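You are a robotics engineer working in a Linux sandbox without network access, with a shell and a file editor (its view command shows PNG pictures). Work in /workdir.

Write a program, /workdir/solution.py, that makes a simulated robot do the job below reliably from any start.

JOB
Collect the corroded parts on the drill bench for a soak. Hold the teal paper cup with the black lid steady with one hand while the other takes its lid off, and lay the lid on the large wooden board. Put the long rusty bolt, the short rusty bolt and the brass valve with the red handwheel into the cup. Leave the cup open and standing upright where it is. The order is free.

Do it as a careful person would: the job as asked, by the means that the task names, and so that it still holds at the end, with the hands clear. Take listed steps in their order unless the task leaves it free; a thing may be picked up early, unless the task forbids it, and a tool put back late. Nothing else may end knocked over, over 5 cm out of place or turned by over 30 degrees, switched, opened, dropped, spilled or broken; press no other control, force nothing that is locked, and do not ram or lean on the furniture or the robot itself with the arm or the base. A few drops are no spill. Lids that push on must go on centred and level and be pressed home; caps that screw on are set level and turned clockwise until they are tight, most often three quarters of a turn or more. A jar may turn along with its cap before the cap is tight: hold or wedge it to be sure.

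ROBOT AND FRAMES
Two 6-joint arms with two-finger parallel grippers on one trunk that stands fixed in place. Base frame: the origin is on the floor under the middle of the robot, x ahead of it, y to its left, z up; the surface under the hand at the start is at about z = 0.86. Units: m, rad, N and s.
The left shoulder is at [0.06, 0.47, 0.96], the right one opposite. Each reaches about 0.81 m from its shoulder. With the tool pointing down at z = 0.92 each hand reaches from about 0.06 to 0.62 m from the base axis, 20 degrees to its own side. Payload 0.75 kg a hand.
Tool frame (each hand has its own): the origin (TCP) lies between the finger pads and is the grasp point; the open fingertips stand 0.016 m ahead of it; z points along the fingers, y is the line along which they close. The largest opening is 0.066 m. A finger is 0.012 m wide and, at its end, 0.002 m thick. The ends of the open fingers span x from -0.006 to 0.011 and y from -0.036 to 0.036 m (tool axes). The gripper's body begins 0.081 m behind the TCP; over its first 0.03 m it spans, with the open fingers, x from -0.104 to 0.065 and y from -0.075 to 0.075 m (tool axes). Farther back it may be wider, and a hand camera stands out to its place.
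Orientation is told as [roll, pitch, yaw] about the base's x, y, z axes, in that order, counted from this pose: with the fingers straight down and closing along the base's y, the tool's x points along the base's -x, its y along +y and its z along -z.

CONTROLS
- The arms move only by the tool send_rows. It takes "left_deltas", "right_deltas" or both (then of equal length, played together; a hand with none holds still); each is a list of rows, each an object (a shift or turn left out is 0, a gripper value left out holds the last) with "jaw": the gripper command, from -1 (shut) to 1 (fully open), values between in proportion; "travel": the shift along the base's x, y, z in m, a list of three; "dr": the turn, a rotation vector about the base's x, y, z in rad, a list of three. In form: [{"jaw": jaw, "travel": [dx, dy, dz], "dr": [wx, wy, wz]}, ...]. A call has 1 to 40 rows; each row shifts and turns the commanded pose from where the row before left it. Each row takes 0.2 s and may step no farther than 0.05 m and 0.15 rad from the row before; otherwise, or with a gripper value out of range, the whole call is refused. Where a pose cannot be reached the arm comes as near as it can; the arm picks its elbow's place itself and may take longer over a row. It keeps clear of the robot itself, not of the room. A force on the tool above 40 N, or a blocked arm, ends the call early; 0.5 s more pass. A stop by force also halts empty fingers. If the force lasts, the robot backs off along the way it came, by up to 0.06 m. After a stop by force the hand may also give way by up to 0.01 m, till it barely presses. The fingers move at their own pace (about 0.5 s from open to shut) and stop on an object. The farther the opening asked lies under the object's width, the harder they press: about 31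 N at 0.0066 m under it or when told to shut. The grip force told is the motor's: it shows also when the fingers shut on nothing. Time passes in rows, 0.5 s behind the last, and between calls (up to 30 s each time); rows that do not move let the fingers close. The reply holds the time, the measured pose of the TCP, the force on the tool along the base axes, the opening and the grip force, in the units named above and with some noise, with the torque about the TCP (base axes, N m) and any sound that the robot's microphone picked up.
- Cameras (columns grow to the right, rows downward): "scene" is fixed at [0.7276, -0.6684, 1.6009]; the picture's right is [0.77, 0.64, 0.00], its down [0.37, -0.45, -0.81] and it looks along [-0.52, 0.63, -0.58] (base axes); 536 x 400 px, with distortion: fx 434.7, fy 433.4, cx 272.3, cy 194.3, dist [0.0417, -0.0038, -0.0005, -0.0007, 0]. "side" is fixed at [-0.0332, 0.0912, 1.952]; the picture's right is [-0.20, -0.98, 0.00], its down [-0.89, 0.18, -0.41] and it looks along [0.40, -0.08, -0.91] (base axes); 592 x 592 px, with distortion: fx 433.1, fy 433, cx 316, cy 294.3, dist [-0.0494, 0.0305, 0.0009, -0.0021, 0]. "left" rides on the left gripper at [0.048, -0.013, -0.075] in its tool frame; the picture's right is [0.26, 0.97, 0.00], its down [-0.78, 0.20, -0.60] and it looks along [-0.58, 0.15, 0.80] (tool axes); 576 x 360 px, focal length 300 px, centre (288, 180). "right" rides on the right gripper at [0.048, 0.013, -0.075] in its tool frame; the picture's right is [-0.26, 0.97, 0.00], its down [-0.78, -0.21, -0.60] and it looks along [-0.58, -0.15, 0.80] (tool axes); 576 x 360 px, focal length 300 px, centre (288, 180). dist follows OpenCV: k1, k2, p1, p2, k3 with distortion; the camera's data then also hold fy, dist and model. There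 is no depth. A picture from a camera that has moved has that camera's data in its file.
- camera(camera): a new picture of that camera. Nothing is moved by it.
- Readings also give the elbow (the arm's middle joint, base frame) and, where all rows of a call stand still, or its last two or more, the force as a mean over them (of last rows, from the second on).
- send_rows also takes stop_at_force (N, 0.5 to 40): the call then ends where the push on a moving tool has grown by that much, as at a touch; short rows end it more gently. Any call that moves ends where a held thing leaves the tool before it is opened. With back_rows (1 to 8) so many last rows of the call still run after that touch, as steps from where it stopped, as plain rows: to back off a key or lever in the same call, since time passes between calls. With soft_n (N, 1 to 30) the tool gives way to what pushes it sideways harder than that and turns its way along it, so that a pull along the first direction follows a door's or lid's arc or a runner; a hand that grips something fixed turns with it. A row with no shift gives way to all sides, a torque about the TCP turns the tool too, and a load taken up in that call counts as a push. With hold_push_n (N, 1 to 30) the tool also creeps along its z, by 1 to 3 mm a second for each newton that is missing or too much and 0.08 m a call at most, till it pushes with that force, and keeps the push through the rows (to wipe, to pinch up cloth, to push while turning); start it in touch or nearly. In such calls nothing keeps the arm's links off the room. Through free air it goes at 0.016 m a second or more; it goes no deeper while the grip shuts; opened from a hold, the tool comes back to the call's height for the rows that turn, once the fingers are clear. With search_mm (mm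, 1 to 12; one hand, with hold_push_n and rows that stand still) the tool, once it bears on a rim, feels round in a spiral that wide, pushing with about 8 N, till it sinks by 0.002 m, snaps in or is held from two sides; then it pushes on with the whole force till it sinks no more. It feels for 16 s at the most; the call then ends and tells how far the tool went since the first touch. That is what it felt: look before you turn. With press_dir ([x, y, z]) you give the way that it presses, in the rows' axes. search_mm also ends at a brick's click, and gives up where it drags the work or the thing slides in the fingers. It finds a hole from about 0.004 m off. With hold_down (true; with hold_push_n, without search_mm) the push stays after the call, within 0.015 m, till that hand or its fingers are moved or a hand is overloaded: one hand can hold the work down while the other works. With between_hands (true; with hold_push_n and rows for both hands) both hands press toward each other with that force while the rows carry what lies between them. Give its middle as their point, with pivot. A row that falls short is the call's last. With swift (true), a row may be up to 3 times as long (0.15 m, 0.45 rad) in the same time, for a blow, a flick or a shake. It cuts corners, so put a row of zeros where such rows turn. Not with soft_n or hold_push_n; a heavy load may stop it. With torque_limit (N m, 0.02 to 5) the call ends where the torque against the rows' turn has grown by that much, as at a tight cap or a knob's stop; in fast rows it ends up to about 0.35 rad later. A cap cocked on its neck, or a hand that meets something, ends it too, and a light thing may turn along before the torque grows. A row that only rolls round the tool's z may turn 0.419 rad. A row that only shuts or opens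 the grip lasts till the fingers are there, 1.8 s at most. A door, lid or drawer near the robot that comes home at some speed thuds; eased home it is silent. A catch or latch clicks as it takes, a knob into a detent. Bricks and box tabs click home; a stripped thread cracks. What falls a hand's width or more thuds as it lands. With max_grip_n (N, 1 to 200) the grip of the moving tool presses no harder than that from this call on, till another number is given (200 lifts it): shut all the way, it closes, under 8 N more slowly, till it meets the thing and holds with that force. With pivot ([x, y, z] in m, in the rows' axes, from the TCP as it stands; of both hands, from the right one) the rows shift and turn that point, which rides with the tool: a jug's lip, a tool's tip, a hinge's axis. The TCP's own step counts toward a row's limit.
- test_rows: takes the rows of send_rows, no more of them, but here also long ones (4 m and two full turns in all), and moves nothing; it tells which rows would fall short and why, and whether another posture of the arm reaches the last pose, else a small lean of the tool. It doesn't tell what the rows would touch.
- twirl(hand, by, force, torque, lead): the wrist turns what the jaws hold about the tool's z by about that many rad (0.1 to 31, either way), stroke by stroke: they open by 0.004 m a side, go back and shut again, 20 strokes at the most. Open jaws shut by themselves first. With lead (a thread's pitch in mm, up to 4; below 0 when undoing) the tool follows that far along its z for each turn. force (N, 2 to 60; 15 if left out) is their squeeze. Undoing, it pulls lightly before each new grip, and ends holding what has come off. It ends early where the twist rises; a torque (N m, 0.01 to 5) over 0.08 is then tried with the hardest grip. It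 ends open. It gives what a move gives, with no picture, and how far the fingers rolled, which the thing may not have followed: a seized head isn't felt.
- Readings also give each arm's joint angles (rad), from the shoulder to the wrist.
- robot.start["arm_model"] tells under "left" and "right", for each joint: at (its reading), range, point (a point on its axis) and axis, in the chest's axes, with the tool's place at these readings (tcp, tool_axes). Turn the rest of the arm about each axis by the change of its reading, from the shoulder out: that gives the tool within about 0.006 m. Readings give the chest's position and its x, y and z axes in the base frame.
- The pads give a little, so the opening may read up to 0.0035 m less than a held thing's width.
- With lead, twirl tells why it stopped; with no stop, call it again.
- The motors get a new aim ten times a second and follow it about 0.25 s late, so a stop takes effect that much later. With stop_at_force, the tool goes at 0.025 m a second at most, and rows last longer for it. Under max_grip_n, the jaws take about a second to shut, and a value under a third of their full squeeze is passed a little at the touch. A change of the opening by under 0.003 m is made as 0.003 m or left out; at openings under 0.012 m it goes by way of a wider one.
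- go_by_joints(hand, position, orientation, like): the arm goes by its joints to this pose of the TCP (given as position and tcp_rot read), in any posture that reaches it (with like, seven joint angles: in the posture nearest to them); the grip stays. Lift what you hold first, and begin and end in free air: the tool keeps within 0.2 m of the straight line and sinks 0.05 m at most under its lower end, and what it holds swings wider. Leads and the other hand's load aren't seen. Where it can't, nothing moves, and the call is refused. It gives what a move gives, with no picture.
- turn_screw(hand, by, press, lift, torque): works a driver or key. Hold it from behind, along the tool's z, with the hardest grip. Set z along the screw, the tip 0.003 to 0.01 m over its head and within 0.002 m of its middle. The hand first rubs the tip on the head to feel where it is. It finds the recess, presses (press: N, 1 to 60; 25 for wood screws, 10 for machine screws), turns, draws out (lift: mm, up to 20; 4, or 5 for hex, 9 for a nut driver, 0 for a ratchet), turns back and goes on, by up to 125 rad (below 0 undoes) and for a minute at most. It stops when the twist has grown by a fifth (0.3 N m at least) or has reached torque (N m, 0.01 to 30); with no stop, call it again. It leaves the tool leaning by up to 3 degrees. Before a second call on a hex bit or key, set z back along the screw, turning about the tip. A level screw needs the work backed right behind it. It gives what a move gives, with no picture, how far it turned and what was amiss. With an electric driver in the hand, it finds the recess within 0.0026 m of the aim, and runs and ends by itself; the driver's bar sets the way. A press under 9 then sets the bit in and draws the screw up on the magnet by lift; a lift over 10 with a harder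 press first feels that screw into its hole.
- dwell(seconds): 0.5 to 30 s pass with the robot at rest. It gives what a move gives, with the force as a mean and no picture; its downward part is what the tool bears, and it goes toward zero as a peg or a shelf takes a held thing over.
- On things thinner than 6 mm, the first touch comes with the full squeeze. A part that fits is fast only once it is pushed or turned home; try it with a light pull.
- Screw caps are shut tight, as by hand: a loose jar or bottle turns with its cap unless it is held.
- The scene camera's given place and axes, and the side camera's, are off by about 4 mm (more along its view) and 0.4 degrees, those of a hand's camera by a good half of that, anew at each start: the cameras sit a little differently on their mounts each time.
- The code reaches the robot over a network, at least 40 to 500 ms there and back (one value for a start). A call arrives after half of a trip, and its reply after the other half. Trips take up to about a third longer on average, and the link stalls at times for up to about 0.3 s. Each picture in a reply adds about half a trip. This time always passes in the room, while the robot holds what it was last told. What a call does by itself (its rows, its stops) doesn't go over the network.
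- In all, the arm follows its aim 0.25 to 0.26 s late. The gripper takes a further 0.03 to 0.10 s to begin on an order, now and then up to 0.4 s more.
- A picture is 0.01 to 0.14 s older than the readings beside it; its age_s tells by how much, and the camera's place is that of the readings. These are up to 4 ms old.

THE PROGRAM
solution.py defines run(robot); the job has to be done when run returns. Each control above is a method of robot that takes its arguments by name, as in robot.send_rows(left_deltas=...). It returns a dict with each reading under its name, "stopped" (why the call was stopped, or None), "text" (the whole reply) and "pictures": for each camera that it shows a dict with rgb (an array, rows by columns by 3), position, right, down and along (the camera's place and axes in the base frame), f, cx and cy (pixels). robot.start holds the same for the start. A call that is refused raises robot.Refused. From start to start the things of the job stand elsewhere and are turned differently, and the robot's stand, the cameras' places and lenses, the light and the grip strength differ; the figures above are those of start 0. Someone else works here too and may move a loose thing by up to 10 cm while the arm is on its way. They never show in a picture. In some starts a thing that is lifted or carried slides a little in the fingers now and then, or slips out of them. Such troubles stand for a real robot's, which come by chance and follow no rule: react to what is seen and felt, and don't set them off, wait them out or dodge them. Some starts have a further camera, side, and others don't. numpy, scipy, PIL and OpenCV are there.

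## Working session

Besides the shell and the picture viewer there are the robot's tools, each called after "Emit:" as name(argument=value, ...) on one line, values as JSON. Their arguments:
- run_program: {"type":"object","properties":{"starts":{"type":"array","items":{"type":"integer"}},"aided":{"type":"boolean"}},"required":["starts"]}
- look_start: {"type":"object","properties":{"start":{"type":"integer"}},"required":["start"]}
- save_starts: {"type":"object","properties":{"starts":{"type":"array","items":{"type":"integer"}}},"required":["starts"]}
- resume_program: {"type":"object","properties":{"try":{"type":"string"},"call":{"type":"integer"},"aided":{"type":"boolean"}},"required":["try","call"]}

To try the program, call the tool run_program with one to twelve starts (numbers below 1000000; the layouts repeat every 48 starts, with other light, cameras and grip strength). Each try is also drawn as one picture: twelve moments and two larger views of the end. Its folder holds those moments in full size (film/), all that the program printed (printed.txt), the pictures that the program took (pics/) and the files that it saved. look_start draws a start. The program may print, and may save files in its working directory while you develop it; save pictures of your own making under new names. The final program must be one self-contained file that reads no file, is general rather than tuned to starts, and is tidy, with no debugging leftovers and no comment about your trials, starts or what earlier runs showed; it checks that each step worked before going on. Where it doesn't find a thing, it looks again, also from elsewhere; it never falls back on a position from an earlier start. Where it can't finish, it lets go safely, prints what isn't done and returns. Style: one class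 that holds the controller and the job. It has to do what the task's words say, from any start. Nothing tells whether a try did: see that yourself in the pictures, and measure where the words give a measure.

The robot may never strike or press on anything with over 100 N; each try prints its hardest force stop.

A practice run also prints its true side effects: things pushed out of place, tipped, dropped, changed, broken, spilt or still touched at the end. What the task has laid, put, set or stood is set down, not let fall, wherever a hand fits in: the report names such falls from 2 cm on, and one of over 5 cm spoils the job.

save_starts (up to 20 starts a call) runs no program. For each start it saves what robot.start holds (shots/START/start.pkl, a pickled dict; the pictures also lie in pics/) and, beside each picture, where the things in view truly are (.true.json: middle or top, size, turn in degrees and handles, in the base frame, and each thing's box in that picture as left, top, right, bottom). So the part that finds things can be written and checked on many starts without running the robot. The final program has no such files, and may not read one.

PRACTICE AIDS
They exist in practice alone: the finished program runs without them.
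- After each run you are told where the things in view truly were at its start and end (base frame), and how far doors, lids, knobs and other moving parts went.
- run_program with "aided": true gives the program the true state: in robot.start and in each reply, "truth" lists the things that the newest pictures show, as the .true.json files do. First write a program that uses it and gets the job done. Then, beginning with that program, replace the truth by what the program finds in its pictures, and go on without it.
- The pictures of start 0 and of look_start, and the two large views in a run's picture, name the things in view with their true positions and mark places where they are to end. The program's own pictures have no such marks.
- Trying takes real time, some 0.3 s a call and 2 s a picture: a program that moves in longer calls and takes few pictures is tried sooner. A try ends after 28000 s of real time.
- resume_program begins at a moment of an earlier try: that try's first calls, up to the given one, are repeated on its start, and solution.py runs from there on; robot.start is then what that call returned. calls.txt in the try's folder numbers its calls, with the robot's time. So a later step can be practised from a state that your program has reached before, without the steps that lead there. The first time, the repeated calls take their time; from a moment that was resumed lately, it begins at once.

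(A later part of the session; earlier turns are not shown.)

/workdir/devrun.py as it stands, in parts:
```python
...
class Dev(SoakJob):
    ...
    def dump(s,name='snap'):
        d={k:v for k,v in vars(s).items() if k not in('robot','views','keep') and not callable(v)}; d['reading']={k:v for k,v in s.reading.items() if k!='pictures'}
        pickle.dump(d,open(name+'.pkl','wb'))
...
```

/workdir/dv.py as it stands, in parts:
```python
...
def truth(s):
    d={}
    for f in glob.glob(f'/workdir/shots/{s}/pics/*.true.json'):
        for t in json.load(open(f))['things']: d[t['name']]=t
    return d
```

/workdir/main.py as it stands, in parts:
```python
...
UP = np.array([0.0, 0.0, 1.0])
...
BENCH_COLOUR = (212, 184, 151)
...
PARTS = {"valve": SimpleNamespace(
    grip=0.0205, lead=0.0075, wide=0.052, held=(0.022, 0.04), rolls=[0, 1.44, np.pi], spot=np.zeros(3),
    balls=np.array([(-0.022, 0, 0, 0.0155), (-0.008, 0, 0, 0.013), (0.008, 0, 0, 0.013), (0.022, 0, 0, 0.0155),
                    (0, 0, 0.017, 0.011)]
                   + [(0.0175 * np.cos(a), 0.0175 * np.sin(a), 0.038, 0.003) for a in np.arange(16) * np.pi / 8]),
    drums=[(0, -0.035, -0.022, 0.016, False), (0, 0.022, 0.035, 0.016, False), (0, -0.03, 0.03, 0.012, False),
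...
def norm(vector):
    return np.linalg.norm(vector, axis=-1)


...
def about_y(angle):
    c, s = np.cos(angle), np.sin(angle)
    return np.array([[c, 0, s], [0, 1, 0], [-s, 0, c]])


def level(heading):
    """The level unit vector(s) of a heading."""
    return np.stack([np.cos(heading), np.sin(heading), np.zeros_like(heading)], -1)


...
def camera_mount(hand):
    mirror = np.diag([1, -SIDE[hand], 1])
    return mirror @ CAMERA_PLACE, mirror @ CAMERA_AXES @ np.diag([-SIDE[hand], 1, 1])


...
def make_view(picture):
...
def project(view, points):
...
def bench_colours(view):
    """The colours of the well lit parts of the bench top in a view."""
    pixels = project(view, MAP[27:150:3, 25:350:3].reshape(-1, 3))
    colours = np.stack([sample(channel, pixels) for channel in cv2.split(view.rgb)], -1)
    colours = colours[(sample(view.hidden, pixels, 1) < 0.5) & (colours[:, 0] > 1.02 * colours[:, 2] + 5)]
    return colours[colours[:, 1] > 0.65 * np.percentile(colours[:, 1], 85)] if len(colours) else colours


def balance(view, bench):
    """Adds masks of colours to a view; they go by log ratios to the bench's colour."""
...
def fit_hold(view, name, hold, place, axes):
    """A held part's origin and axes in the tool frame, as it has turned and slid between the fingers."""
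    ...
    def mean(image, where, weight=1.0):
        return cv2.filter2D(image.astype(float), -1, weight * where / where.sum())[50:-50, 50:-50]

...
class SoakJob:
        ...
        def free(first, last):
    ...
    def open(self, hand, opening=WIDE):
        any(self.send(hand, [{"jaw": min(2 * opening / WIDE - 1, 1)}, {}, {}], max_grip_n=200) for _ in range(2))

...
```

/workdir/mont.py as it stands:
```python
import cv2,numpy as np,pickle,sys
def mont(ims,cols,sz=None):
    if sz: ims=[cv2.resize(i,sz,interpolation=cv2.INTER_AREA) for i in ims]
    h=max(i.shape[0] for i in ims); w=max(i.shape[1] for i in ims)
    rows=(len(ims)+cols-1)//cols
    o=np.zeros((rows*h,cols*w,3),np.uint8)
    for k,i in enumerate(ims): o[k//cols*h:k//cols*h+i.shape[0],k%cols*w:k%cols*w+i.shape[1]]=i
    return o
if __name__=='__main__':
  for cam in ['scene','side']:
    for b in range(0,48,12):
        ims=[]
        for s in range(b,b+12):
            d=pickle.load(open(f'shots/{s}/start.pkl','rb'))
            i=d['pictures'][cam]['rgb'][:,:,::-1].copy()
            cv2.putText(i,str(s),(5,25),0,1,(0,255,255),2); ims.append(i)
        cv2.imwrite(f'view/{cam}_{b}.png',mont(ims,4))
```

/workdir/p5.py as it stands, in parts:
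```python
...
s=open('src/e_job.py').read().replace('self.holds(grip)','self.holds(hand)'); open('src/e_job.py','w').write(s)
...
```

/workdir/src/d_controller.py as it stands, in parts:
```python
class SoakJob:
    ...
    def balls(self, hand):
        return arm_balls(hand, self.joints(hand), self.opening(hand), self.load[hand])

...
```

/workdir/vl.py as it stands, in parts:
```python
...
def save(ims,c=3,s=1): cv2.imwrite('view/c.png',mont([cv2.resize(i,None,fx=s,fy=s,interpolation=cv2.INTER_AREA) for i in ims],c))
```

View /workdir/view/ends073.png

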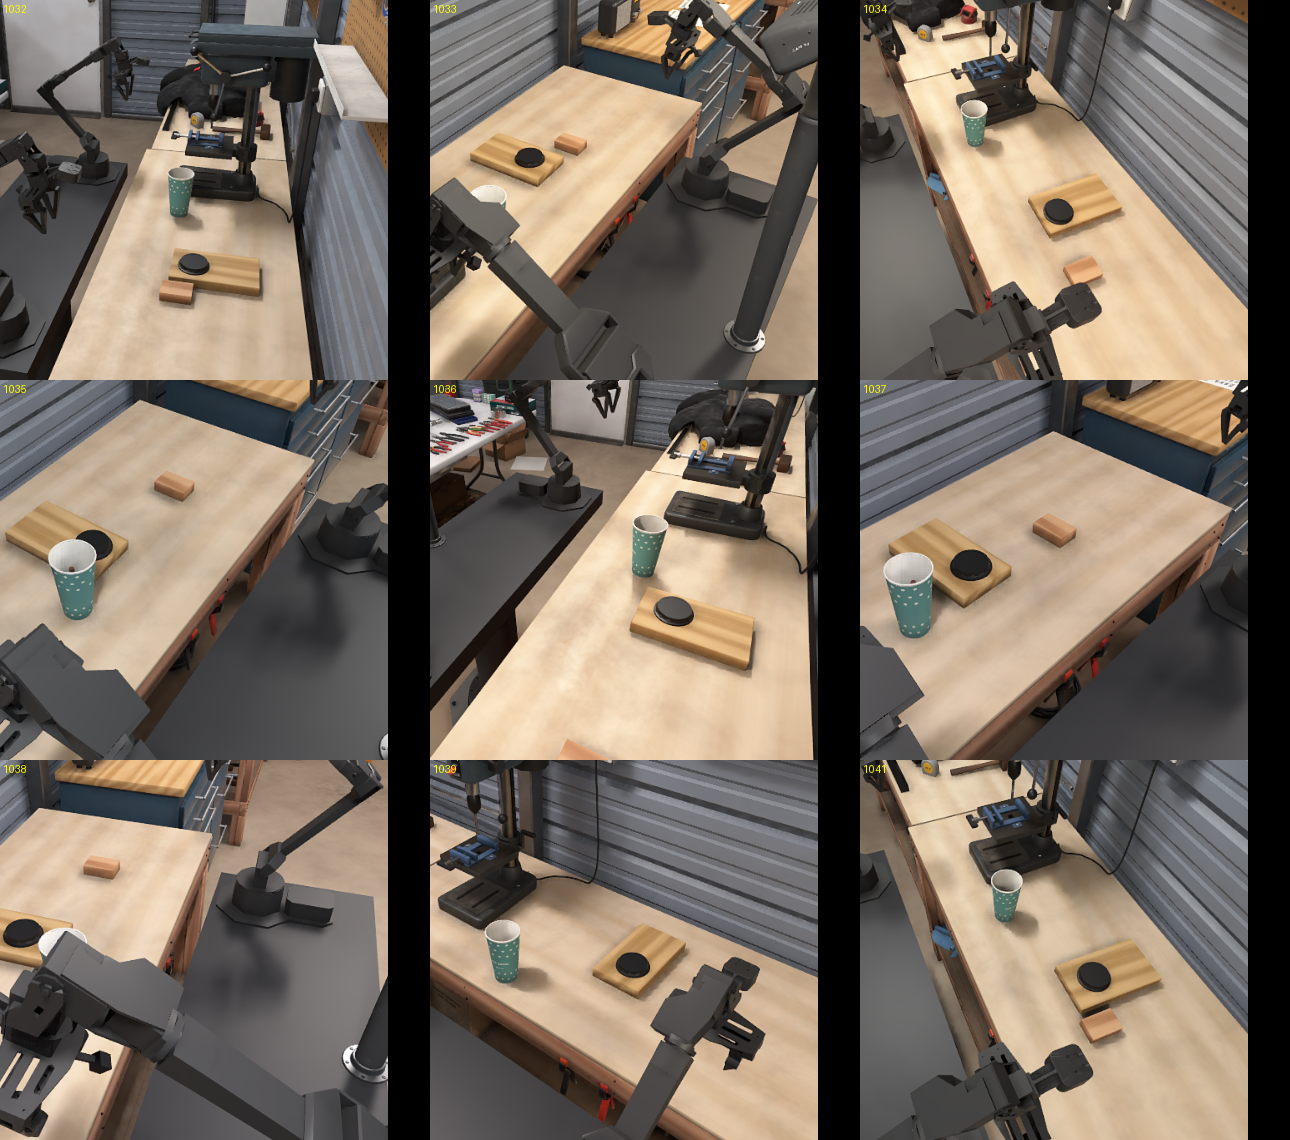

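```bash
cd /workdir && cp solution.py final_v1.py && cat > t80.py <<'E'
import json,sys
from PIL import Image
exec(open('main.py').read())
np.set_printoptions(precision=3,suppress=True)
def load(d,n):
    p=json.load(open(f'{d}/pics/{n}.json')); p['rgb']=np.array(Image.open(f'{d}/pics/{n}.png').convert('RGB')); v=make_view(p); v.hand=n.split('_')[1]
    seat,sa=camera_mount(v.hand); axes=v.axes@sa.T; return v,v.place-axes@seat,axes
def overlay(v,name,hold,place,axes,col=(0,255,0),im=None):
    im=v.rgb.astype(np.uint8).copy() if im is None else im
    ring=level(np.arange(12)*np.pi/6)
    for axis,*ends,radius,red in PARTS[name].drums:
        pts=np.roll(np.vstack([radius*ring+e*UP for e in ends]),axis+1,1)
        px=project(v,place+(hold[0]+pts@hold[1].T)@axes.T)
        cv2.polylines(im,[cv2.convexHull(np.round(px).astype(np.int32))],True,(255,0,255) if red else col,1)
    return im
if __name__=='__main__':
    d='runs/073_start1040'
    v,p,R=load(d,'189_right'); print('dip',np.degrees(np.arcsin(-R[2,2])),R[2,0],p)
    bench=np.median(bench_colours(v),0); print(bench)
    tilt=0.25
    # valve frame: x along its length, z to the wheel
    own=np.array([[np.cos(tilt),0,-np.sin(tilt)],[0,-1,0],[-np.sin(tilt),0,-np.cos(tilt)]]); print(np.linalg.det(own))
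    hold=(np.array([0,0,.0075])-.0205*own[:,0],own); ims=[]
    for n in('207_right','215_right','221_right'):
        v,p,R=load(d,n); c=bench_colours(v); balance(v,bench*np.median(c[:,1])/bench[1])
        hold=fit_hold(v,'valve',hold,p,R); free=-hold[1][:,0]
        print(n,'tool dip',np.degrees(np.arcsin(-R[2,2])),'free end angle',np.degrees(np.arctan2(free[2],-free[0])),hold[0])
        im=overlay(v,'valve',hold,p,R); m=((v.red-v.blue>0.08)&~v.teal)
        ims.append(np.vstack([im,np.dstack([m*255,m*255*(v.red+v.blue<=.05),m*255*(v.red+v.blue<=.05)]).astype(np.uint8)]))
    Image.fromarray(np.hstack(ims)).save('view/h1040.png')
E
python t80.py
```

```text
dip 75.80065500482198 -0.2413078176621167 [ 0.341 -0.199  0.911]
[196.305 156.054 116.812]
0.9999999999999998
207_right tool dip 15.415170539651852 free end angle 44.40422912263882 [-0.008  0.     0.031]
215_right tool dip 30.889884308567527 free end angle 44.40422912263882 [-0.008  0.     0.031]
221_right tool dip 32.227162556082185 free end angle 44.404229122638824 [-0.01   0.     0.031]
```

View /workdir/view/h1040.png

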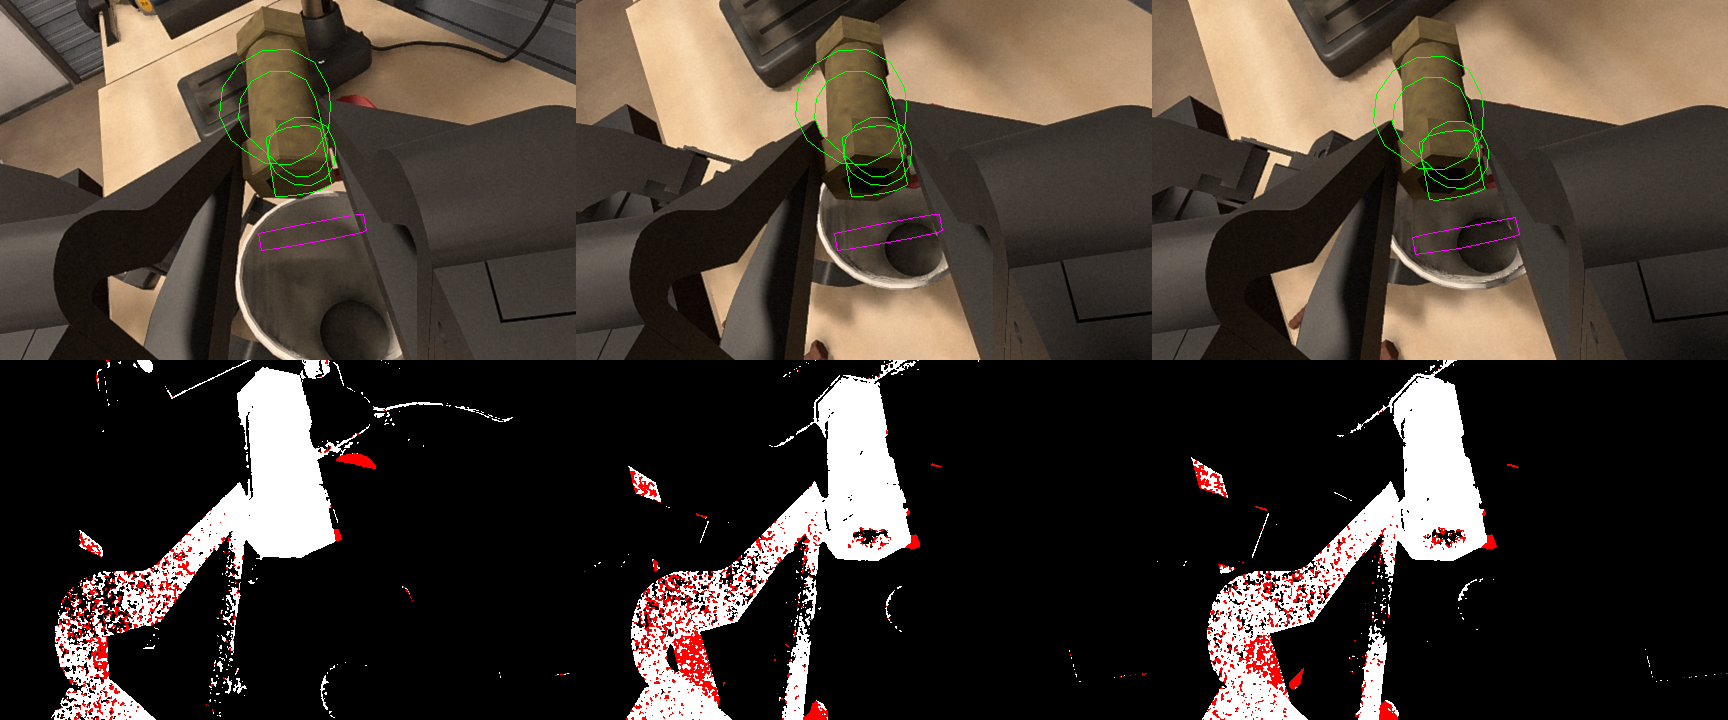

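```bash
cd /workdir && grep -l "hover" t*.py e*.py; cat vl.py; cat ed.py; cat $(grep -l "hover" t*.py | tail -1); ls runs/*/views.pkl | wc -l
```

```text
t41.py
t42.py
t54.py
t73.py
e2.py
e5.py
from devrun import *
from mont import mont
def load(run):
    run=sorted(glob.glob(f'runs/{run}*'))[-1]
    V=[SimpleNamespace(**v) for v in pickle.load(open(f'{run}/views.pkl','rb'))]
    C=pickle.load(open(f'{run}/colours.pkl','rb'))
    for v in V:
        v.rgb=v.rgb.astype(np.float32); colours=bench_colours(v); bench=np.median(C.get(v.camera,[BENCH_COLOUR]),0)
        balance(v,bench*(np.median(colours[:,1])/bench[1] if len(colours)>100 else 1))
    return V
def at(V,n): return min(V,key=lambda v:abs(v.n-n))
def bgr(v): return v.rgb[...,::-1].astype(np.uint8).copy()
def save(ims,c=3,s=1): cv2.imwrite('view/c.png',mont([cv2.resize(i,None,fx=s,fy=s,interpolation=cv2.INTER_AREA) for i in ims],c))
def sub(f,a,b):
    f='/workdir/src/'+{'a':'a_geometry.py','b':'b_vision.py','c':'c_things.py','d':'d_controller.py','e':'e_job.py','z':'z_run.py'}[f] if len(f)==1 else f
    s=open(f).read(); assert s.count(a)==1,(f,s.count(a),a); open(f,'w').write(s.replace(a,b))
def between(f,a,z,b):
    f='/workdir/src/'+{'a':'a_geometry.py','b':'b_vision.py','c':'c_things.py','d':'d_controller.py','e':'e_job.py','z':'z_run.py'}[f] if len(f)==1 else f
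    s=open(f).read(); assert s.count(a)==1,(f,s.count(a),a); i=s.index(a); k=s.index(z,i) if z else len(s); open(f,'w').write(s[:i]+b+s[k:])
import glob,re
out=[]
for r in sorted(glob.glob('runs/05[3-9]*')+glob.glob('runs/0[6-9]*')):
    try: L=open(r+'/log.txt').read().split('\n')
    except: continue
    for i,l in enumerate(L):
        m=re.search(r'closed (\w) \[(.*?)\] F \[(.*?)\] op ([\d.]+) ([\d.]+).*valve\[(.*?)\]y(-?\d+)t(\d+)',l)
        if not m: continue
        ih=re.search(r'inhand valve.*?(\[.*?\]).*dip (\d+) xup ([-.\d]+)',L[i-1])
        pk=re.search(r'\{(.*?)\}',L[i+1]+L[i+2]+L[i+3])
        hv=[x for x in L[i+1:i+12] if re.search('hover valve|SLID valve',x)]
        h=re.search(r'(hover|SLID) valve (\d+) dip ([-\d]+)',hv[0]) if hv else None
        z=int(m[2].split(',')[2])
        out.append((r[5:8]+'_'+r[14:],m[1],z,m[3].split()[-1],float(m[4]),float(m[5]),'t'+m[8],ih and ih[1],ih and ih[2],pk and pk[1].replace('end=','e').replace('roll=','r').replace('tilt=','t').replace('lean=','l'),h and (h[1][0]+h[2]+' d'+h[3])))
for o in out: print(*o)
122
```

```bash
cd /workdir && cat t41.py; echo ------; cat t54.py; echo -----; cat exp.py; echo ----; cat e5.py
```

```text
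from devrun import *
import sys
run=sys.argv[1]
V=[SimpleNamespace(**v) for v in pickle.load(open(f'runs/{run}/views.pkl','rb'))]
C=pickle.load(open(f'runs/{run}/colours.pkl','rb'))
out=[]
for v in V:
    if v.camera!='right' or getattr(v,'tag','') not in ('picked','hover'): continue
    v.rgb=v.rgb.astype(np.float32)
    colours=bench_colours(v); bench=np.median(C['right'],0)
    balance(v,bench*(np.median(colours[:,1])/bench[1] if len(colours)>100 else 1))
    im=v.rgb.astype(np.uint8).copy(); m=im//3
    m[v.rust]=(255,128,0); m[v.brass]=(255,255,0); m[v.wheel]=(255,0,0); m[v.hidden>0]=m[v.hidden>0]//2+np.array([0,0,100],np.uint8)
    p,R=v.tool; B=p+v.load[:,:3]@R.T
    for b,r in zip(B,v.load[:,3]):
        c=project(v,b); cv2.circle(im,(int(c[0]),int(c[1])),int(r*300/((b-v.place)@v.axes[:,2])),(0,255,0),1)
    out.append(np.hstack([im,m]))
im=np.vstack([np.hstack(out[i:i+2]) for i in range(0,len(out),2)])
cv2.imwrite('view/c.png',cv2.resize(im,None,fx=.75,fy=.75,interpolation=cv2.INTER_AREA)[...,::-1])
------
from vl import *
ims=[]
for run in ('053_start102','053_start103','053_start106','053_start113'):
    V=load(run)
    for v in V:
        if getattr(v,'tag','')!='hover': continue
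        t=v.truth['cup']['centre']; cup=np.r_[t[:2],CUP_FOOT,0,0]
        out=[]
        for d in ([0,0],[.03,.0],[-.02,.05]):
            g=cup+np.r_[d,0,0,0]
            rough,share=fit_cup_outline(v,g,[.03,.03,.003,.01,.01])
            r2=fit_cup_outline(v,g,[0.03, 0.03, 0.03, 0.08, 0.08])[0]
            fit=r2 is not None and fit_cup_dots(v,r2)
            out.append((mm(rough[:2]-cup[:2]) if rough is not None else None,round(share,2),mm(on_cup(fit[0],0,CUP_RIM,0)-on_cup(cup,0,CUP_RIM,0)) if fit else None))
        print(run,v.n,v.name,out)
        i=bgr(v); 
        for p in cup_outline(v,cup)[0]: cv2.circle(i,(int(p[0]),int(p[1])),1,(0,255,255),-1)
        ims.append(i)
save(ims[:12],4,.5)
-----
from devrun import *
def resume(j,path):
    j.restore('/workdir/runs/'+path+'.pkl'); j.depth=0; j.lid_loose=False
    if not hasattr(j,'board') or j.board is None: j.board=fit_board(j.wood_votes)
def verbose(j):
    p0,R0=j.pose('left')
    for n in ('glide','open','close'):
        def w(h,*a,_f=getattr(j,n),_n=n,**k):
            r=_f(h,*a,**k)
            p,R=j.pose(h); tip=p+TIP*R[:,2]-j.opening(h)/2*R[:,1]*np.sign(R[2,1]); d=tip-on_cup(j.cup,0,CUP_RIM,0)
            j.p(_n,r,f'tip r{norm(d[:2])*1000:.1f} b{np.degrees(heading_of(d)):.0f} z{d[2]*1000:.1f}',j.opening(h),j.reading[h+'_grasp_force'],j.tr(),'L',mm(j.pose('left')[0]-p0),np.degrees(turn_between(R0,j.pose('left')[1])).round(1),j.opening('left')); return r
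        setattr(j,n,w)
def goto(j,h,q):
    place,axes,_=forward(h,q)
    try:
        j.robot.go_by_joints
        r=j.call("go_by_joints", hand=h, position=place.tolist(),orientation=Rotation.from_matrix(axes @ TOOL_DOWN).as_euler("xyz").tolist(),like=np.insert(q * joint_signs(h), 2, 0).tolist())
        j.p('went',np.degrees(q).round(),np.degrees(j.read_joints(h)).round()); return True
    except j.robot.Refused: return False
def trace_left(j):
    f0=j.follow
    def st(tag):
        q=j.read_joints('left'); p,R=j.pose('left'); h=heading_of(R[:,2])
        j.p(tag,'z',round(1000*(p[2]-TABLE),1),'lead',round(1000*(j.cup[:3]-p)@level(h),1),'aside',round(1000*(j.cup[:3]-p)@level(h+np.pi/2),1),'q',(1000*q[:3]).round(),'aim-q',(1000*(j.aim['left']-q)).round(),'F',np.round(j.reading['left_contact_force']),j.opening('left'))
    def fo(h,path,**k):
        r=f0(h,path,**k)
        if h=='left' and j.pose(h)[0][2]<TABLE+.045: st(f'>{1000*(forward(h,path[-1])[0][2]-TABLE):.0f}')
        return r
    j.follow=fo; j.st=st
def quick(j):
    views=[j.look(c,j.reading['pictures'][c]) for c in j.cameras+list(SIDE)]
    j.find_drill(); j.find_cup(views); j.calibrate('left',4); j.calibrate_camera('left'); j.rest('left'); j.find_drill()
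----
from ed import *
# straight: permissive when executing
sub('a','''def straight(hand, q, place, axes, step=0.02):''','''def straight(hand, q, place, axes, step=0.02, jump=0.4):''')
sub('a','''if np.abs(p - q).max() < 0.4 and abs(p[4]) > 0.12]''','''if np.abs(p - q).max() < jump]''')
sub('d','path = straight(hand, self.joints(hand), place, axes, step)','path = straight(hand, self.joints(hand), place, axes, step, 1.2)')
sub('d','''                gap = min(self.clearance(hand, q, world) for q in path)
                if gap > margin:
                    elbow, wrist = np.abs(path).min(0)[[2, 4]]
                    cost += 20 * max(0.025 - gap, 0) + 2 * max(0.35 - wrist, 0) + 2 * max(0.8 - elbow, 0)
''','''                elbow, wrist = np.abs(path).min(0)[[2, 4]]
                gap = min(self.clearance(hand, q, world) for q in path) if wrist > 0.12 else 0
                if gap > margin:
                    cost += 20 * max(0.025 - gap, 0) + 5 * max(0.35 - wrist, 0) + 4 * max(BENT - elbow, 0)
''')
sub('a','JOINT_SWEEP =','BENT = 0.95                             # with a straighter elbow the arm moves slowly\nJOINT_SWEEP =')
between('d','    def go_by_joints(','    def rest(','''    def go_by_joints(self, hand, q):
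        """One straight move of the joints; by rows if the arm is stretched or the robot finds no way."""
        start, (down, up) = self.joints(hand), joint_play(hand, q)
        aim = q - self.errors(hand)[:6] + self.lead(hand, (down + up) / 2, start, q)
        place, axes, _ = forward(hand, aim)
        if min(start[2], q[2]) > BENT:
            with suppress(self.robot.Refused):
                reply = self.call("go_by_joints", hand=hand, position=place.tolist(),
                                  orientation=Rotation.from_matrix(axes @ TOOL_DOWN).as_euler("xyz").tolist(),
                                  like=np.insert(aim * joint_signs(hand), 2, 0).tolist())
                self.aim[hand] = self.read_joints(hand) if reply["stopped"] else aim
                return not reply["stopped"]
        steps = np.abs(q - start) / [0.05, 0.04, 0.05, 0.1, 0.1, 0.12]
        return self.follow(hand, np.linspace(start, q, 2 + int(steps.max()))[1:])

''')
sub('a','import re\n','import re\nfrom contextlib import suppress\n')
between('e','    def seat_cup(','    def release_cup(','''    def seat_cup(self):
        """Lowers the left hand till the cup bears lightly on the bench."""
        self.shift("left", min(CUP_GRIP_HEIGHT - self.pose("left")[0][2], -0.001) * UP, 0.003)

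    def regrip_cup(self):
        """Lets the cup settle on its foot and takes it again."""
        self.seat_cup()
        self.open("left")
        self.shift("left", (CUP_GRIP_HEIGHT - self.pose("left")[0][2]) * UP, 0.003)
        return self.grip_cup()

''')
sub('e','TABLE + 0.028 + up]','CUP_GRIP_HEIGHT + up]')
sub('a','CUP_LEAD = 0.015 ','CUP_GRIP_HEIGHT = TABLE + 0.028\nCUP_LEAD = 0.015 ')
sub('e','''< 0.78 and self.lid_plans()''','''< 0.725 and self.lid_plans()''')
sub('e','''if that can't get at its lid where it stands."""''','''if that can't work over it where it stands."""''')
sub('e','''(reach > 0.66) & (reach < 0.75) & (grid[:, 0] > 0.345) & (way > 0.03)''','''(reach > 0.64) & (reach < 0.715) & (grid[:, 0] > 0.345) & (way > 0.02)''')
between('e','    def part_grip(','    def holds(','''    def part_grip(self, part, grip, back=0.0):
        """The pose that grips a part near one end, the fingers tilted toward its other end."""
        shape, end = PARTS[part.name], level(part.heading + grip.end)
        axes = turn(grip.lean * end) @ tool_axes(part.heading + grip.end + np.pi, np.pi / 2 - grip.tilt, grip.roll)
        point = part_pose(part)[0] + shape.grip * end
        fingers = np.vstack([finger_points(grip.wide, side) for side in (1, -1)]) @ axes.T
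        depth = min((point[2] - part.support + fingers[:, 2].min()) / -axes[2, 2], -0.003)
        inward = unit(([0.42, 0.35 * SIDE[grip.hand], 0] - point) * [1, 1, 0])
        return point + (depth - back) * axes[:, 2] + 0.4 * max(back - 0.03, 0) * inward, axes

    def hold_of(self, part, grip):
        """A gripped part's origin and axes in the tool frame."""
        (place, axes), (origin, own_axes) = self.part_grip(part, grip), part_pose(part)
        return (origin - place) @ axes, axes.T @ own_axes

    def pick_plans(self, hand, part):
        """The best grips of a part that also suit for putting it into the cup; bolts go in head first."""
        options, is_bolt = [], part.name != "valve"
        for end, roll, tilt, lean in product((0, np.pi), (0, np.pi), (0, 0.25, 0.5, 0.75), (0, -0.17, 0.17, -0.35, 0.35)):
            if is_bolt or tilt > 0:
                grip = SimpleNamespace(hand=hand, name=part.name, end=end, roll=roll, tilt=tilt, lean=lean,
                                       wide=PARTS[part.name].wide - 0.03 * abs(lean))
                grip.cost = 1.5 * (is_bolt and end == 0) + abs(tilt - 0.3 - 0.1 * is_bolt) + 4 * abs(lean) + 0.1 * roll
                grip.poses = [self.part_grip(part, grip, back) for back in (0.09, 0.03, 0)]
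                grip.hold = self.hold_of(part, grip)
                options.append(grip)
        plans = self.plan(hand, options, self.world(hand, ("bench", part.name), PARTS[part.name].wide), 0.004, 12)
        return list(islice((plan for plan in plans if self.drop_plans(plan, 1)), 4))

    def drop_plans(self, grip, keep=4):
        """Ways to lower a held part, free end first, as far into the cup as the fingers get.

        Bolts go in at a slant, so that they come to lean on the wall and leave the middle free.
        """
        load, down = placed_balls(grip.name, *grip.hold), -np.cos(grip.end) * grip.hold[1][:, 0]
        mouth, options = on_cup(self.cup, 0, CUP_RIM, 0), []
        outward, opening = heading_of(mouth - SHOULDER[grip.hand]), 2 * load[0, 3] + 0.018
        fingers = np.vstack([np.linspace(points[:-4], points[4:], 6).reshape(-1, 3)
                             for points in (finger_points(opening, 1), finger_points(opening, -1))])
        for by, slant in product(np.arange(-1.2, 1.21, 0.2), (0, 0.12, -0.12, -0.25)):
            axes = tool_axes(outward + by, np.arcsin(down[2]) + PARTS[grip.name].slant + slant, np.pi * (down[0] < 0))
            balls = load[:, :3] @ axes.T
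            middle, radius = least_circle(balls, load[:, 3])
            ends = fingers @ axes.T - middle
            low = (0.008 - ends[norm(ends[:, :2]) > 0.035, 2]).max()
            place = mouth - middle + low * UP
            above = place + (0.02 - low - (balls[:, 2] - load[:, 3]).min()) * UP
            away = place + 0.03 * UP - 0.05 * axes[:, 2]
            if radius < 0.039:
                options.append(SimpleNamespace(cost=0.5 * abs(by) + 3 * abs(slant) + 100 * max(radius - 0.033, 0),
                                               poses=[(above, axes), (place, axes), (away, axes)]))
        return self.plan(grip.hand, options, self.world(grip.hand, ("cup", "load"), opening), 0.004, keep)

''')
sub('a','from itertools import chain, product','from itertools import chain, islice, product')
sub('a','def cup_axes(','''def least_circle(points, radii):
    """The middle and radius of the least level circle about these balls."""
    outline = points[:, None, :2] + radii[:, None, None] * level(np.arange(12) * np.pi / 6)[:, :2]
    middle, radius = cv2.minEnclosingCircle(np.float32(1000 * outline.reshape(-1, 2)))
    return np.r_[middle, 0] / 1000, radius / 1000


def cup_axes(''')
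between('e','    def holds(','    def collect(','''    def holds(self, grip):
        low, high = PARTS[grip.name].held
        return low < self.opening(grip.hand) < high

    def is_at(self, hand, place, within):
        return norm(self.pose(hand)[0] - place) < within

    def pick(self, hand, name):
        """Takes a part from the bench; returns its grip, or None if it has moved or isn't held."""
        planned = self.parts[name]
        grip = self.begin(hand, self.pick_plans(hand, planned))
        if grip is None:
            return None
        self.open(hand, grip.wide)
        for back, step in ((0.03, 0.01), (0, 0.004)):
            self.notice(self.look(hand))
            part = self.parts.get(name)
            stays = part and norm(part.place - planned.place) < 0.012 and np.cos(part.heading - planned.heading) > 0.97
            if not (stays and self.glide(hand, *self.part_grip(part, grip, back), step=step, within=0.0015)):
                self.glide(hand, *grip.poses[0])
                return None
        self.close(hand)
        if not self.holds(grip):
            self.open(hand, grip.wide)
        grip.poses = [self.part_grip(part, grip, back) for back in (0.09, 0.03, 0)]
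        for pose in grip.poses[1::-1]:
            self.glide(hand, *pose, step=0.008)
        del self.parts[name]
        if not self.holds(grip):
            return None
        grip.hold = self.hold_of(part, grip)
        self.load[hand] = placed_balls(name, *grip.hold)
        return grip

    def hold_stays(self, grip):
        """Looks how the held part sits in the fingers; tells whether that is much as it was thought."""
        before, (place, axes) = self.load[grip.hand], self.pose(grip.hand)
        grip.hold = fit_hold(self.look(grip.hand), grip.name, grip.hold, place, axes)
        self.load[grip.hand] = placed_balls(grip.name, *grip.hold)
        moved = (self.load[grip.hand] - before)[:, :3] @ axes.T
        return norm(moved * [1, 1, 0.3]).max() < (0.004 if grip.name == "valve" else 0.008)

    def put_in_cup(self, grip):
        """Lowers the held part into the cup and lets go of it there; tells whether it did."""
        hand = grip.hand
        for _ in range(5):
            plan = self.begin(hand, self.drop_plans(grip))
            if plan is None:
                break
            above, inside, away = plan.poses
            self.glide(hand, *above, step=0.01, within=0.002)
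            if not self.holds(grip):
                break
            if not self.hold_stays(grip):
                continue
            self.glide(hand, *inside, step=0.006, within=0.004)
            if self.is_at(hand, inside[0], 0.01) and self.holds(grip):
                self.open(hand, self.opening(hand) + 0.018)
                self.load[hand] = None
                self.glide(hand, *away, step=0.01)
                return True
            self.glide(hand, *above, step=0.01)
        return False

    def put_back(self, grip):
        """Sets a part down where it was taken, if the hand still holds it; tells whether the hand is free."""
        hand = grip.hand
        if self.holds(grip) and (self.swing(hand, grip.first) or self.rest(hand) and self.swing(hand, grip.first)):
            for pose in grip.poses:
                self.glide(hand, *pose, step=0.008, within=0.003)
            if self.is_at(hand, grip.poses[-1][0], 0.02):
                self.open(hand, grip.wide)
                self.load[hand] = None
            self.glide(hand, *grip.poses[0])
        if not self.holds(grip):
            self.load[hand] = None
        return self.load[hand] is None

''')
sub('e','''            if grip is not None and self.put_in_cup(hand, name, grip):
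                self.wanted.remove(name)
                return True
            if grip is not None and not self.put_back(hand, name, grip):
                break
''','''            done = grip is not None and self.put_in_cup(grip)
            if not (done or grip is None or self.put_back(grip)):
                break
            self.open(hand)
            if done:
                self.sight_cup(self.look(hand))
                self.wanted.remove(name)
                return True
''')
between('devrun.py','def _stays(','def _gbj(','''def _stays(s,g):
    h=g.hand; old=s.load[h].copy(); r=SoakJob.hold_stays(s,g); v=s.views[-1]; v.tag='hover'; v.name=g.name; v.load=old; v.tool=s.pose(h)
    s.p('hover' if r else 'SLID',g.name,mm(norm(s.load[h]-old).max()),'dip',np.degrees(np.arcsin(-np.cos(g.end)*g.hold[1][2,0])).round(),'q',np.degrees(s.joints(h)[2:5]).round(),'F',norm(s.reading[h+'_contact_force']).round())
    return r
Dev.hold_stays=_stays
''')
sub('devrun.py',"if n in('pick','put_in_cup'): s.watch=('cup',a[1])","if n=='pick': s.watch=('cup',a[1])")
sub('devrun.py',"if norm(c)<.1 and (getattr(s,'inhand',None) is None or norm(c-s.inhand)>.004)","if norm(c)<.1 and (getattr(s,'inhand',None) is None or norm(c-s.inhand)>.009)")
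```

```bash
cd /workdir && cat > t81.py <<'E'
from devrun import *
out=[]
for run in sorted(glob.glob('runs/0[5-7]*')):
    try: V=pickle.load(open(f'{run}/views.pkl','rb')); C=pickle.load(open(f'{run}/colours.pkl','rb'))
    except Exception: continue
    for v in V:
        if v.get('tag')!='hover' or 'tool' not in v: continue
        v=SimpleNamespace(**v); v.run=run[5:]; v.noticed=None
        rgb=v.rgb; v.rgb=rgb.astype(np.float32); colours=bench_colours(v); bench=np.median(C.get(v.camera,[BENCH_COLOUR]),0)
        v.ref=bench*(np.median(colours[:,1])/bench[1] if len(colours)>100 else 1); v.rgb=rgb
        out.append(v)
pickle.dump(out,open('hovers.pkl','wb'))
from collections import Counter
print(Counter(v.name for v in out)); print([v.truth.get('valve') for v in out if v.name=='valve'][-1])
E
python t81.py; ls -la hovers.pkl
```

```text
Counter({'valve': 100, 'long bolt': 79, 'short bolt': 70})
{'name': 'tarnished brass valve', 'centre': [0.439, 0.082, 1.078], 'size': [0.07, 0.04, 0.056], 'yaw': -86.0, 'tilt': 88, 'foot_top_z': [1.042, 1.114]}
-rw-r--r-- 1 agent agent 207588375 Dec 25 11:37 hovers.pkl
```

```bash
cd /workdir && cat > t82.py <<'E'
from devrun import *
import t80
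from PIL import Image
def prior(v):
    B=PARTS[v.name].balls[:,:3]; L=v.load[:,:3]
    if len(B)!=len(L): return None
    R=Rotation.align_vectors(L-L.mean(0),B-B.mean(0))[0].as_matrix(); return L.mean(0)-R@B.mean(0),R
def fit2(view,name,hold,place,axes,mode):
    warm = (view.red - view.blue > 0.08) & ~view.teal
    votes = [2 * mask - 1 for mask in (warm, warm & (view.red + view.blue > 0.05))]
    if mode&1: votes[1]=votes[1]*((view.hidden==0)|(votes[1]>0))
    ring, pads = level(np.arange(12) * np.pi / 6), 0.008 * UP
    drums = [(np.roll(np.vstack([radius * ring + end * UP for end in ends]), axis + 1, 1), reddish)
             for axis, *ends, radius, reddish in PARTS[name].drums]
    def moved(by):
        pivot = about_y(by[1] / 0.04)
        return pivot @ (hold[0] - pads) + pads + by * [1, 0, 1], pivot @ hold[1]
    def score(by):
        (origin, own_axes), labels = moved(by), np.zeros(warm.shape, np.uint8)
        shapes=[(place + (origin + points @ own_axes.T) @ axes.T,reddish) for points,reddish in drums]
        if mode&2: shapes.sort(key=lambda s:-norm(s[0].mean(0)-view.place))
        for points, reddish in shapes:
            cv2.fillConvexPoly(labels, cv2.convexHull(np.round(project(view,points)).astype(np.int32)), 1+int(reddish))
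        return votes[0][labels==1].sum() + votes[1][labels==2].sum() - 30000 * norm(by * [1, 0.5, 1])
    best = max(np.array(list(product((-0.01, 0, 0.01), np.arange(-0.03, 0.091, 0.01), (-0.005, 0, 0.005)))), key=score)
    for step in np.repeat((0.004, 0.002, 0.001), 3):
        best = max(best + step * np.array(list(product((0, 1, -1), repeat=3))), key=score)
    return moved(best),score(best)
def ang(h,v0): 
    d=h[1][:,0]*-np.sign(v0[1][0,0]); return np.degrees(np.arctan2(d[2],-d[0]))
if __name__=='__main__':
  H=pickle.load(open('hovers.pkl','rb')); E=[]
  for v in H:
    if v.name!='valve' or 'valve' not in v.truth: continue
    h=prior(v)
    if h is None: continue
    v.rgb=v.rgb.astype(np.float32); balance(v,v.ref); p,R=v.tool; t=v.truth['valve']
    fits=[fit_hold(v,'valve',h,p,R)]+[fit2(v,'valve',h,p,R,m)[0] for m in (0,1,2,3)]
    tl=lambda f: np.degrees(np.arccos((R@f[1][:,2])[2]))-t['tilt']
    ce=lambda f: 1000*norm(p+R@(f[0]+.0125*f[1][:,2])-t['centre'])
    e=[tl(f) for f in fits]; E.append(e+[ce(f) for f in fits])
    if max(np.abs(e))>7 or abs(tl(h))>20: print(v.run,v.n,'prior',round(tl(h)),'tilt err',np.round(e),'ctr',np.round([ce(f) for f in fits]))
    for k in ('rgb','light','red','blue'): setattr(v,k,None)
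  E=np.abs(E); print(len(E),np.median(E,0).round(1),np.percentile(E,90,0).round(1))
E
time python t82.py
```

```text
053_start102 168 prior -2 tilt err [8. 8. 2. 8. 2.] ctr [2. 2. 0. 2. 0.]
053_start106 174 prior -37 tilt err [-3. -3. -3. -3. -3.] ctr [6. 6. 6. 6. 6.]
055_start107 141 prior -7 tilt err [7. 7. 4. 7. 4.] ctr [7. 7. 7. 7. 7.]
055_start107 145 prior 9 tilt err [9. 9. 3. 9. 3.] ctr [7. 7. 6. 7. 6.]
055_start132 157 prior -2 tilt err [ 12.  12. -28.  12. -28.] ctr [ 8.  8. 25.  8. 25.]
055_start132 161 prior 10 tilt err [10. 10.  9. 10.  9.] ctr [9. 9. 9. 9. 9.]
055_start133 225 prior 2 tilt err [  0.   0. -10.   0. -10.] ctr [ 6.  6. 17.  6. 17.]
056_start131 223 prior 15 tilt err [15. 15. 16. 15. 16.] ctr [10. 10. 10. 10. 10.]
056_start131 229 prior 17 tilt err [17. 17. 17. 17. 17.] ctr [10. 10.  8. 10.  8.]
061_start136 168 prior 4 tilt err [  4.   4. -26.   4. -26.] ctr [ 2.  2. 22.  2. 22.]
066_start149 159 prior 0 tilt err [  3.   3. -23.   3. -23.] ctr [ 5.  5. 15.  5. 15.]
066_start150 174 prior -56 tilt err [-45. -45. -23.  18.   5.] ctr [22. 22. 23.  3. 14.]
066_start150 181 prior -48 tilt err [-48. -48.  -9.  12.   4.] ctr [21. 21. 17.  5. 12.]
066_start151 156 prior -35 tilt err [-2. -2. -2. -2. -2.] ctr [3. 3. 3. 3. 3.]
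066_start152 184 prior -13 tilt err [ 9.  9. -1.  9. -1.] ctr [7. 7. 6. 7. 6.]
066_start152 189 prior 10 tilt err [10. 10. 10. 10. 10.] ctr [7. 7. 7. 7. 7.]
066_start155 199 prior -10 tilt err [10. 10.  0. 10.  0.] ctr [5. 5. 6. 5. 6.]
066_start155 204 prior 9 tilt err [ 9.  9. -0.  9. -0.] ctr [6. 6. 6. 6. 6.]
066_start155 213 prior 9 tilt err [10. 10.  0. 10.  0.] ctr [7. 7. 6. 7. 6.]
071_start152 174 prior 1 tilt err [  7.   7. -22.   7. -22.] ctr [ 8.  8. 14.  8. 14.]
100 [1.4 1.4 1.5 1.4 1.5 5.1 5.1 5.4 5.  5.4] [ 9.2  9.2  8.9  9.2  5.   8.5  8.5 11.2  8.  11.2]
real	2m8.391s
user	2m7.226s
sys	0m0.860s
```

```bash
cd /workdir && cat > t83.py <<'E'
from t82 import *
from t80 import load,overlay
d='runs/073_start1040'
v,p,R=load(d,'189_right'); bench=np.median(bench_colours(v),0)
tilt=0.25
own=np.array([[np.cos(tilt),0,-np.sin(tilt)],[0,-1,0],[-np.sin(tilt),0,-np.cos(tilt)]])
h0=(np.array([0,0,.0075])-.0205*own[:,0],own); ims=[]; hold=h0
for n in('207_right','215_right','221_right'):
    v,p,R=load(d,n); c=bench_colours(v); balance(v,bench*np.median(c[:,1])/bench[1])
    hold,sc=fit2(v,'valve',hold,p,R,2); print(n,ang(hold,h0),hold[0],sc); ims.append(overlay(v,'valve',hold,p,R))
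H=pickle.load(open('hovers.pkl','rb'))
for v in H:
    if (v.run,v.n) in (('066_start150',174),('066_start150',181),('053_start106',174)):
        h=prior(v); v.rgb=v.rgb.astype(np.float32); balance(v,v.ref); p,R=v.tool
        hold,sc=fit2(v,'valve',h,p,R,2); print(v.run,ang(hold,h),hold[0],sc,v.truth['valve']); ims.append(overlay(v,'valve',hold,p,R))
Image.fromarray(np.vstack([np.hstack(ims[:3]),np.hstack(ims[3:])])).save('view/h1040.png')
E
python t83.py
```

```text
207_right 110.2943755626835 [0.008 0.    0.034] 10883.855901053801
215_right 107.42958658702939 [0.005 0.    0.035] 10432.573593128807
221_right 107.4295865870294 [0.006 0.    0.034] 10512.573593128807
053_start106 63.02535746439059 [-0.016 -0.     0.03 ] 8413.411606861022 {'name': 'tarnished brass valve', 'centre': [0.466, 0.15, 1.071], 'size': [0.07, 0.04, 0.056], 'yaw': -111.0, 'tilt': 133, 'foot_top_z': [1.026, 1.116]}
066_start150 103.1324031235482 [-0.003 -0.     0.033] 11110.707862307576 {'name': 'tarnished brass valve', 'centre': [0.366, 0.194, 1.077], 'size': [0.07, 0.04, 0.056], 'yaw': 75.0, 'tilt': 152, 'foot_top_z': [1.037, 1.117]}
066_start150 100.26761414789411 [-0.001 -0.     0.031] 10305.924202438244 {'name': 'tarnished brass valve', 'centre': [0.364, 0.18, 1.08], 'size': [0.07, 0.04, 0.056], 'yaw': 75.0, 'tilt': 150, 'foot_top_z': [1.037, 1.122]}
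```

View /workdir/view/h1040.png

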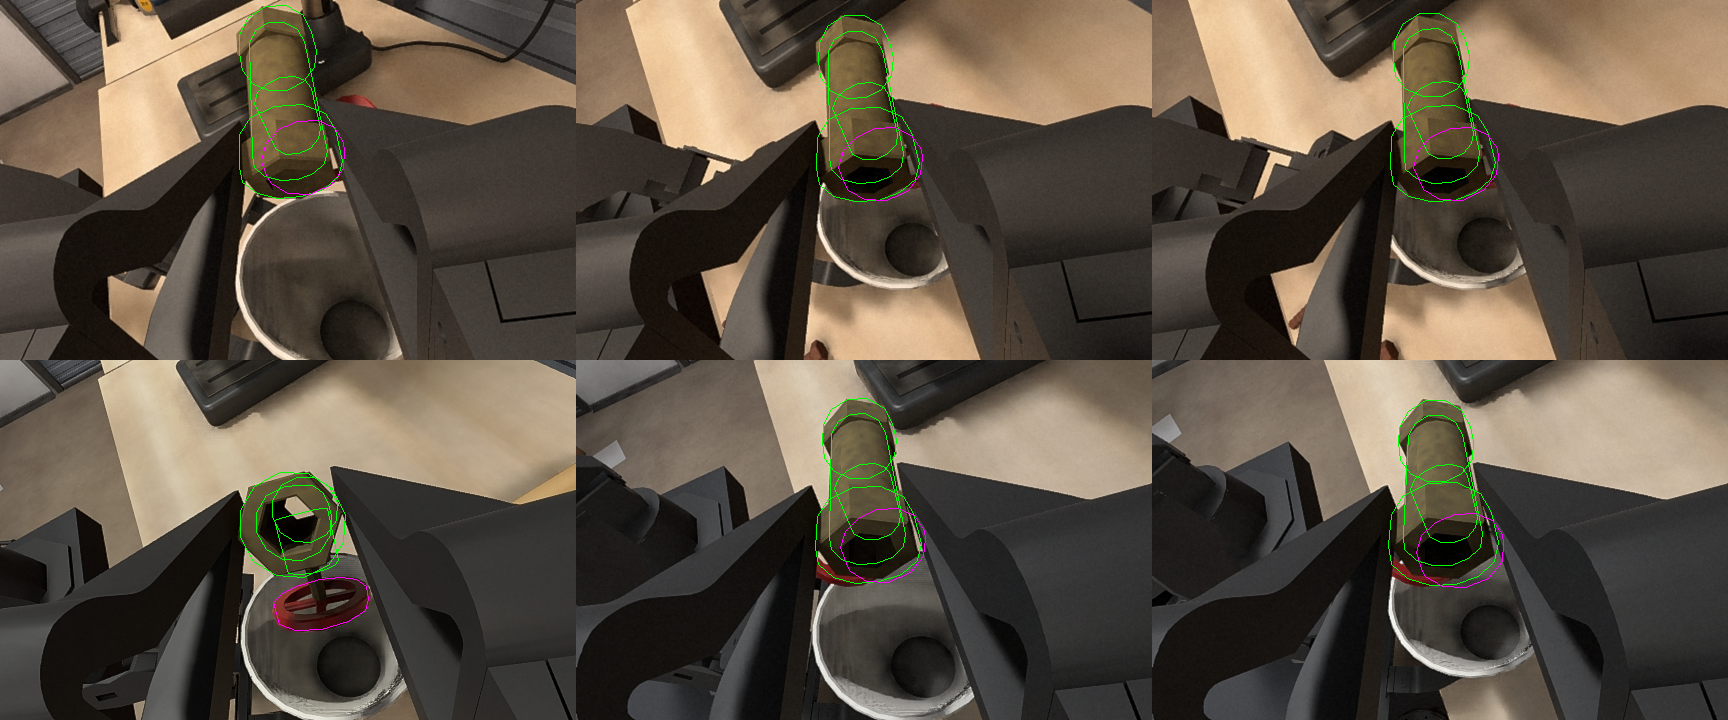

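```bash
cd /workdir && grep -hE "v:\[[^ ]* r[13]" runs/0[5-7]*/log.txt | wc -l; for f in $(grep -lE "v:\[[^ ]* r[13]" runs/0[5-7]*/log.txt); do echo "== $f"; grep -E "v:\[[^ ]* r[13]|<pick\((right|left),valve|INCUP|END" $f | cut -c1-170 | tail -8; done; cat off.py
```

```text
26
== runs/056_start131/log.txt
190   308    notice right w0.076 v:[6,6]-1d r1 f0.79m0.19b0.21c0.79 s:[-1,4]1d f0.92m0.05b0.09c0.95
195   317   notice right w0.076 v:[6,14]9d r1 f0.79m0.18b0.34c0.67 l:[-4,1]-5d f0.30m0.05b0.00c0.20
197   320   notice right w0.076 v:[5,9]-2d r1 f0.73m0.04b0.37c0.50 l:[-43,31]-5d f0.65m0.03b0.07c0.20
205   336  <pick(right,valve) {end=0.00 roll=0.00 tilt=0.50 lean=0.00} from 190 cup[392,119,941]y108t0 valve[453,-230,963]y-113t179
241   390  INCUP 241 -14 v[1,-3,918]y-78t84
278   458  INCUP 278 -14 v[1,-3,910]y-87t85 l[14,12,920]y-106t90
315   522  INCUP 315 -14 v[1,-3,910]y-86t85 l[14,12,920]y-87t90 s[6,-21,983]y97t101
330   549 END [] cpu32 cup[392,118,941]y106t0 lid[565,-187,898]y54t0 valve[392,115,910]y-86t85 long bolt[408,126,920]y-54t90 short bolt[393,96,983]y97t101
== runs/057_start143/log.txt
284   481    notice right w0.076 v:[3,-10]3d r1 f0.89m0.06b0.10c0.72 l:[3,1]1d f0.92m0.03b0.15c0.84 s:[5,0]0d f0.67m0.08b0.02c0.69
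289   490   notice right w0.076 v:[-2,-10]0d r1 f0.89m0.05b0.19c0.58 l:[5,3]1d f0.74m0.02b0.17c0.20
291   493   notice right w0.076 v:[-2,-10]0d r1 f0.77m0.03b0.19c0.49 l:[0,3]1d f0.70m0.01b0.19c0.20
299   507  <pick(right,valve) {end=0.00 roll=0.00 tilt=0.50 lean=0.00} from 284 cup[298,196,941]y85t0 valve[351,-59,955]y-3t84
323   549  INCUP 323 -16 v[-4,-1,922]y0t85
359   615  INCUP 359 -16 v[-3,-1,917]y-3t85 l[4,16,920]y-115t90
396   676  INCUP 396 -16 v[-4,-1,911]y-5t85 l[4,16,920]y97t90 s[7,-15,905]y-113t90
597   980 END ['short bolt'] cpu101 cup[323,209,941]y85t0 lid[556,-151,898]y10t0 valve[320,210,910]y-5t85 long bolt[331,224,920]y-72t90 short bolt[327,194,905]y106t90
== runs/064_start136/log.txt
165   234  <pick(right,valve) None from 159 cup[425,67,941]y-60t0 valve[340,-365,888]y-143t0
185   262  <pick(right,valve) None from 171 cup[425,67,941]y-60t0 valve[337,-366,888]y-140t0
187   264   notice scene w0.076 v:[12,-3]13d r1 f0.69m0.06b0.31c0.53
205   291  <pick(right,valve) {end=0.00 roll=0.00 tilt=0.25 lean=0.00} from 192 cup[425,67,941]y-60t0 valve[337,-362,975]y-140t0
232   326  INCUP 232 -101 v[-3,0,923]y58t86
265   375  INCUP 265 -101 v[-4,0,913]y81t85 l[5,18,920]y-20t90
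298   423  INCUP 298 -101 v[-3,0,911]y81t85 l[5,18,920]y-86t90 s[9,-13,905]y-92t90
318   449 END [] cpu47 cup[425,66,941]y-60t0 lid[601,-42,898]y-47t0 valve[426,69,910]y81t85 long bolt[442,58,920]y10t90 short bolt[411,60,905]y4t90
== runs/066_start155/log.txt
294   471    notice right w0.078 v:[-12,-13]1d r1 f0.94m0.04b0.35c0.74
299   479   notice right w0.078 v:[-13,-12]-1d r1 f0.91m0.03b0.19c0.58
303   484   notice right w0.078 v:[-15,-9]-2d r1 f0.80m0.02b0.12c0.61
312   500  <pick(right,valve) {end=0.00 roll=0.00 tilt=0.25 lean=-0.17} from 294 cup[396,167,941]y61t0 valve[533,-137,963]y132t83
338   543  INCUP 338 -14 v[1,-4,971]y-80t94 s[-11,3,905]y131t74
407   659  INCUP 403 -14 v[0,-4,964]y-91t90 l[1,19,920]y-81t82 s[-4,1,902]y123t71
517   805  INCUP 514 -14 v[0,-4,964]y-91t90 l[1,19,920]y-81t82 s[-4,1,902]y123t71
518   805 END ['long bolt'] cpu110 cup[397,167,941]y60t0 lid[640,37,898]y40t0 valve[396,163,964]y-91t90 long bolt[403,185,920]y-81t82 short bolt[393,169,902]y123t71
from devrun import *
class FakeRobot:
    class Refused(Exception): pass
def offline(path):
    d=pickle.load(open('/workdir/runs/'+path+'.pkl','rb')); j=SoakJob.__new__(SoakJob); vars(j).update(d); j.views=[]; j.robot=FakeRobot
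    return j
def put(j,h,q):
    q=q-j.errors(h)[:6]; j.reading[h+'_joint angles']=np.insert(q*joint_signs(h),2,0); j.reading[h+'_position']=forward(h,q)[0]
```

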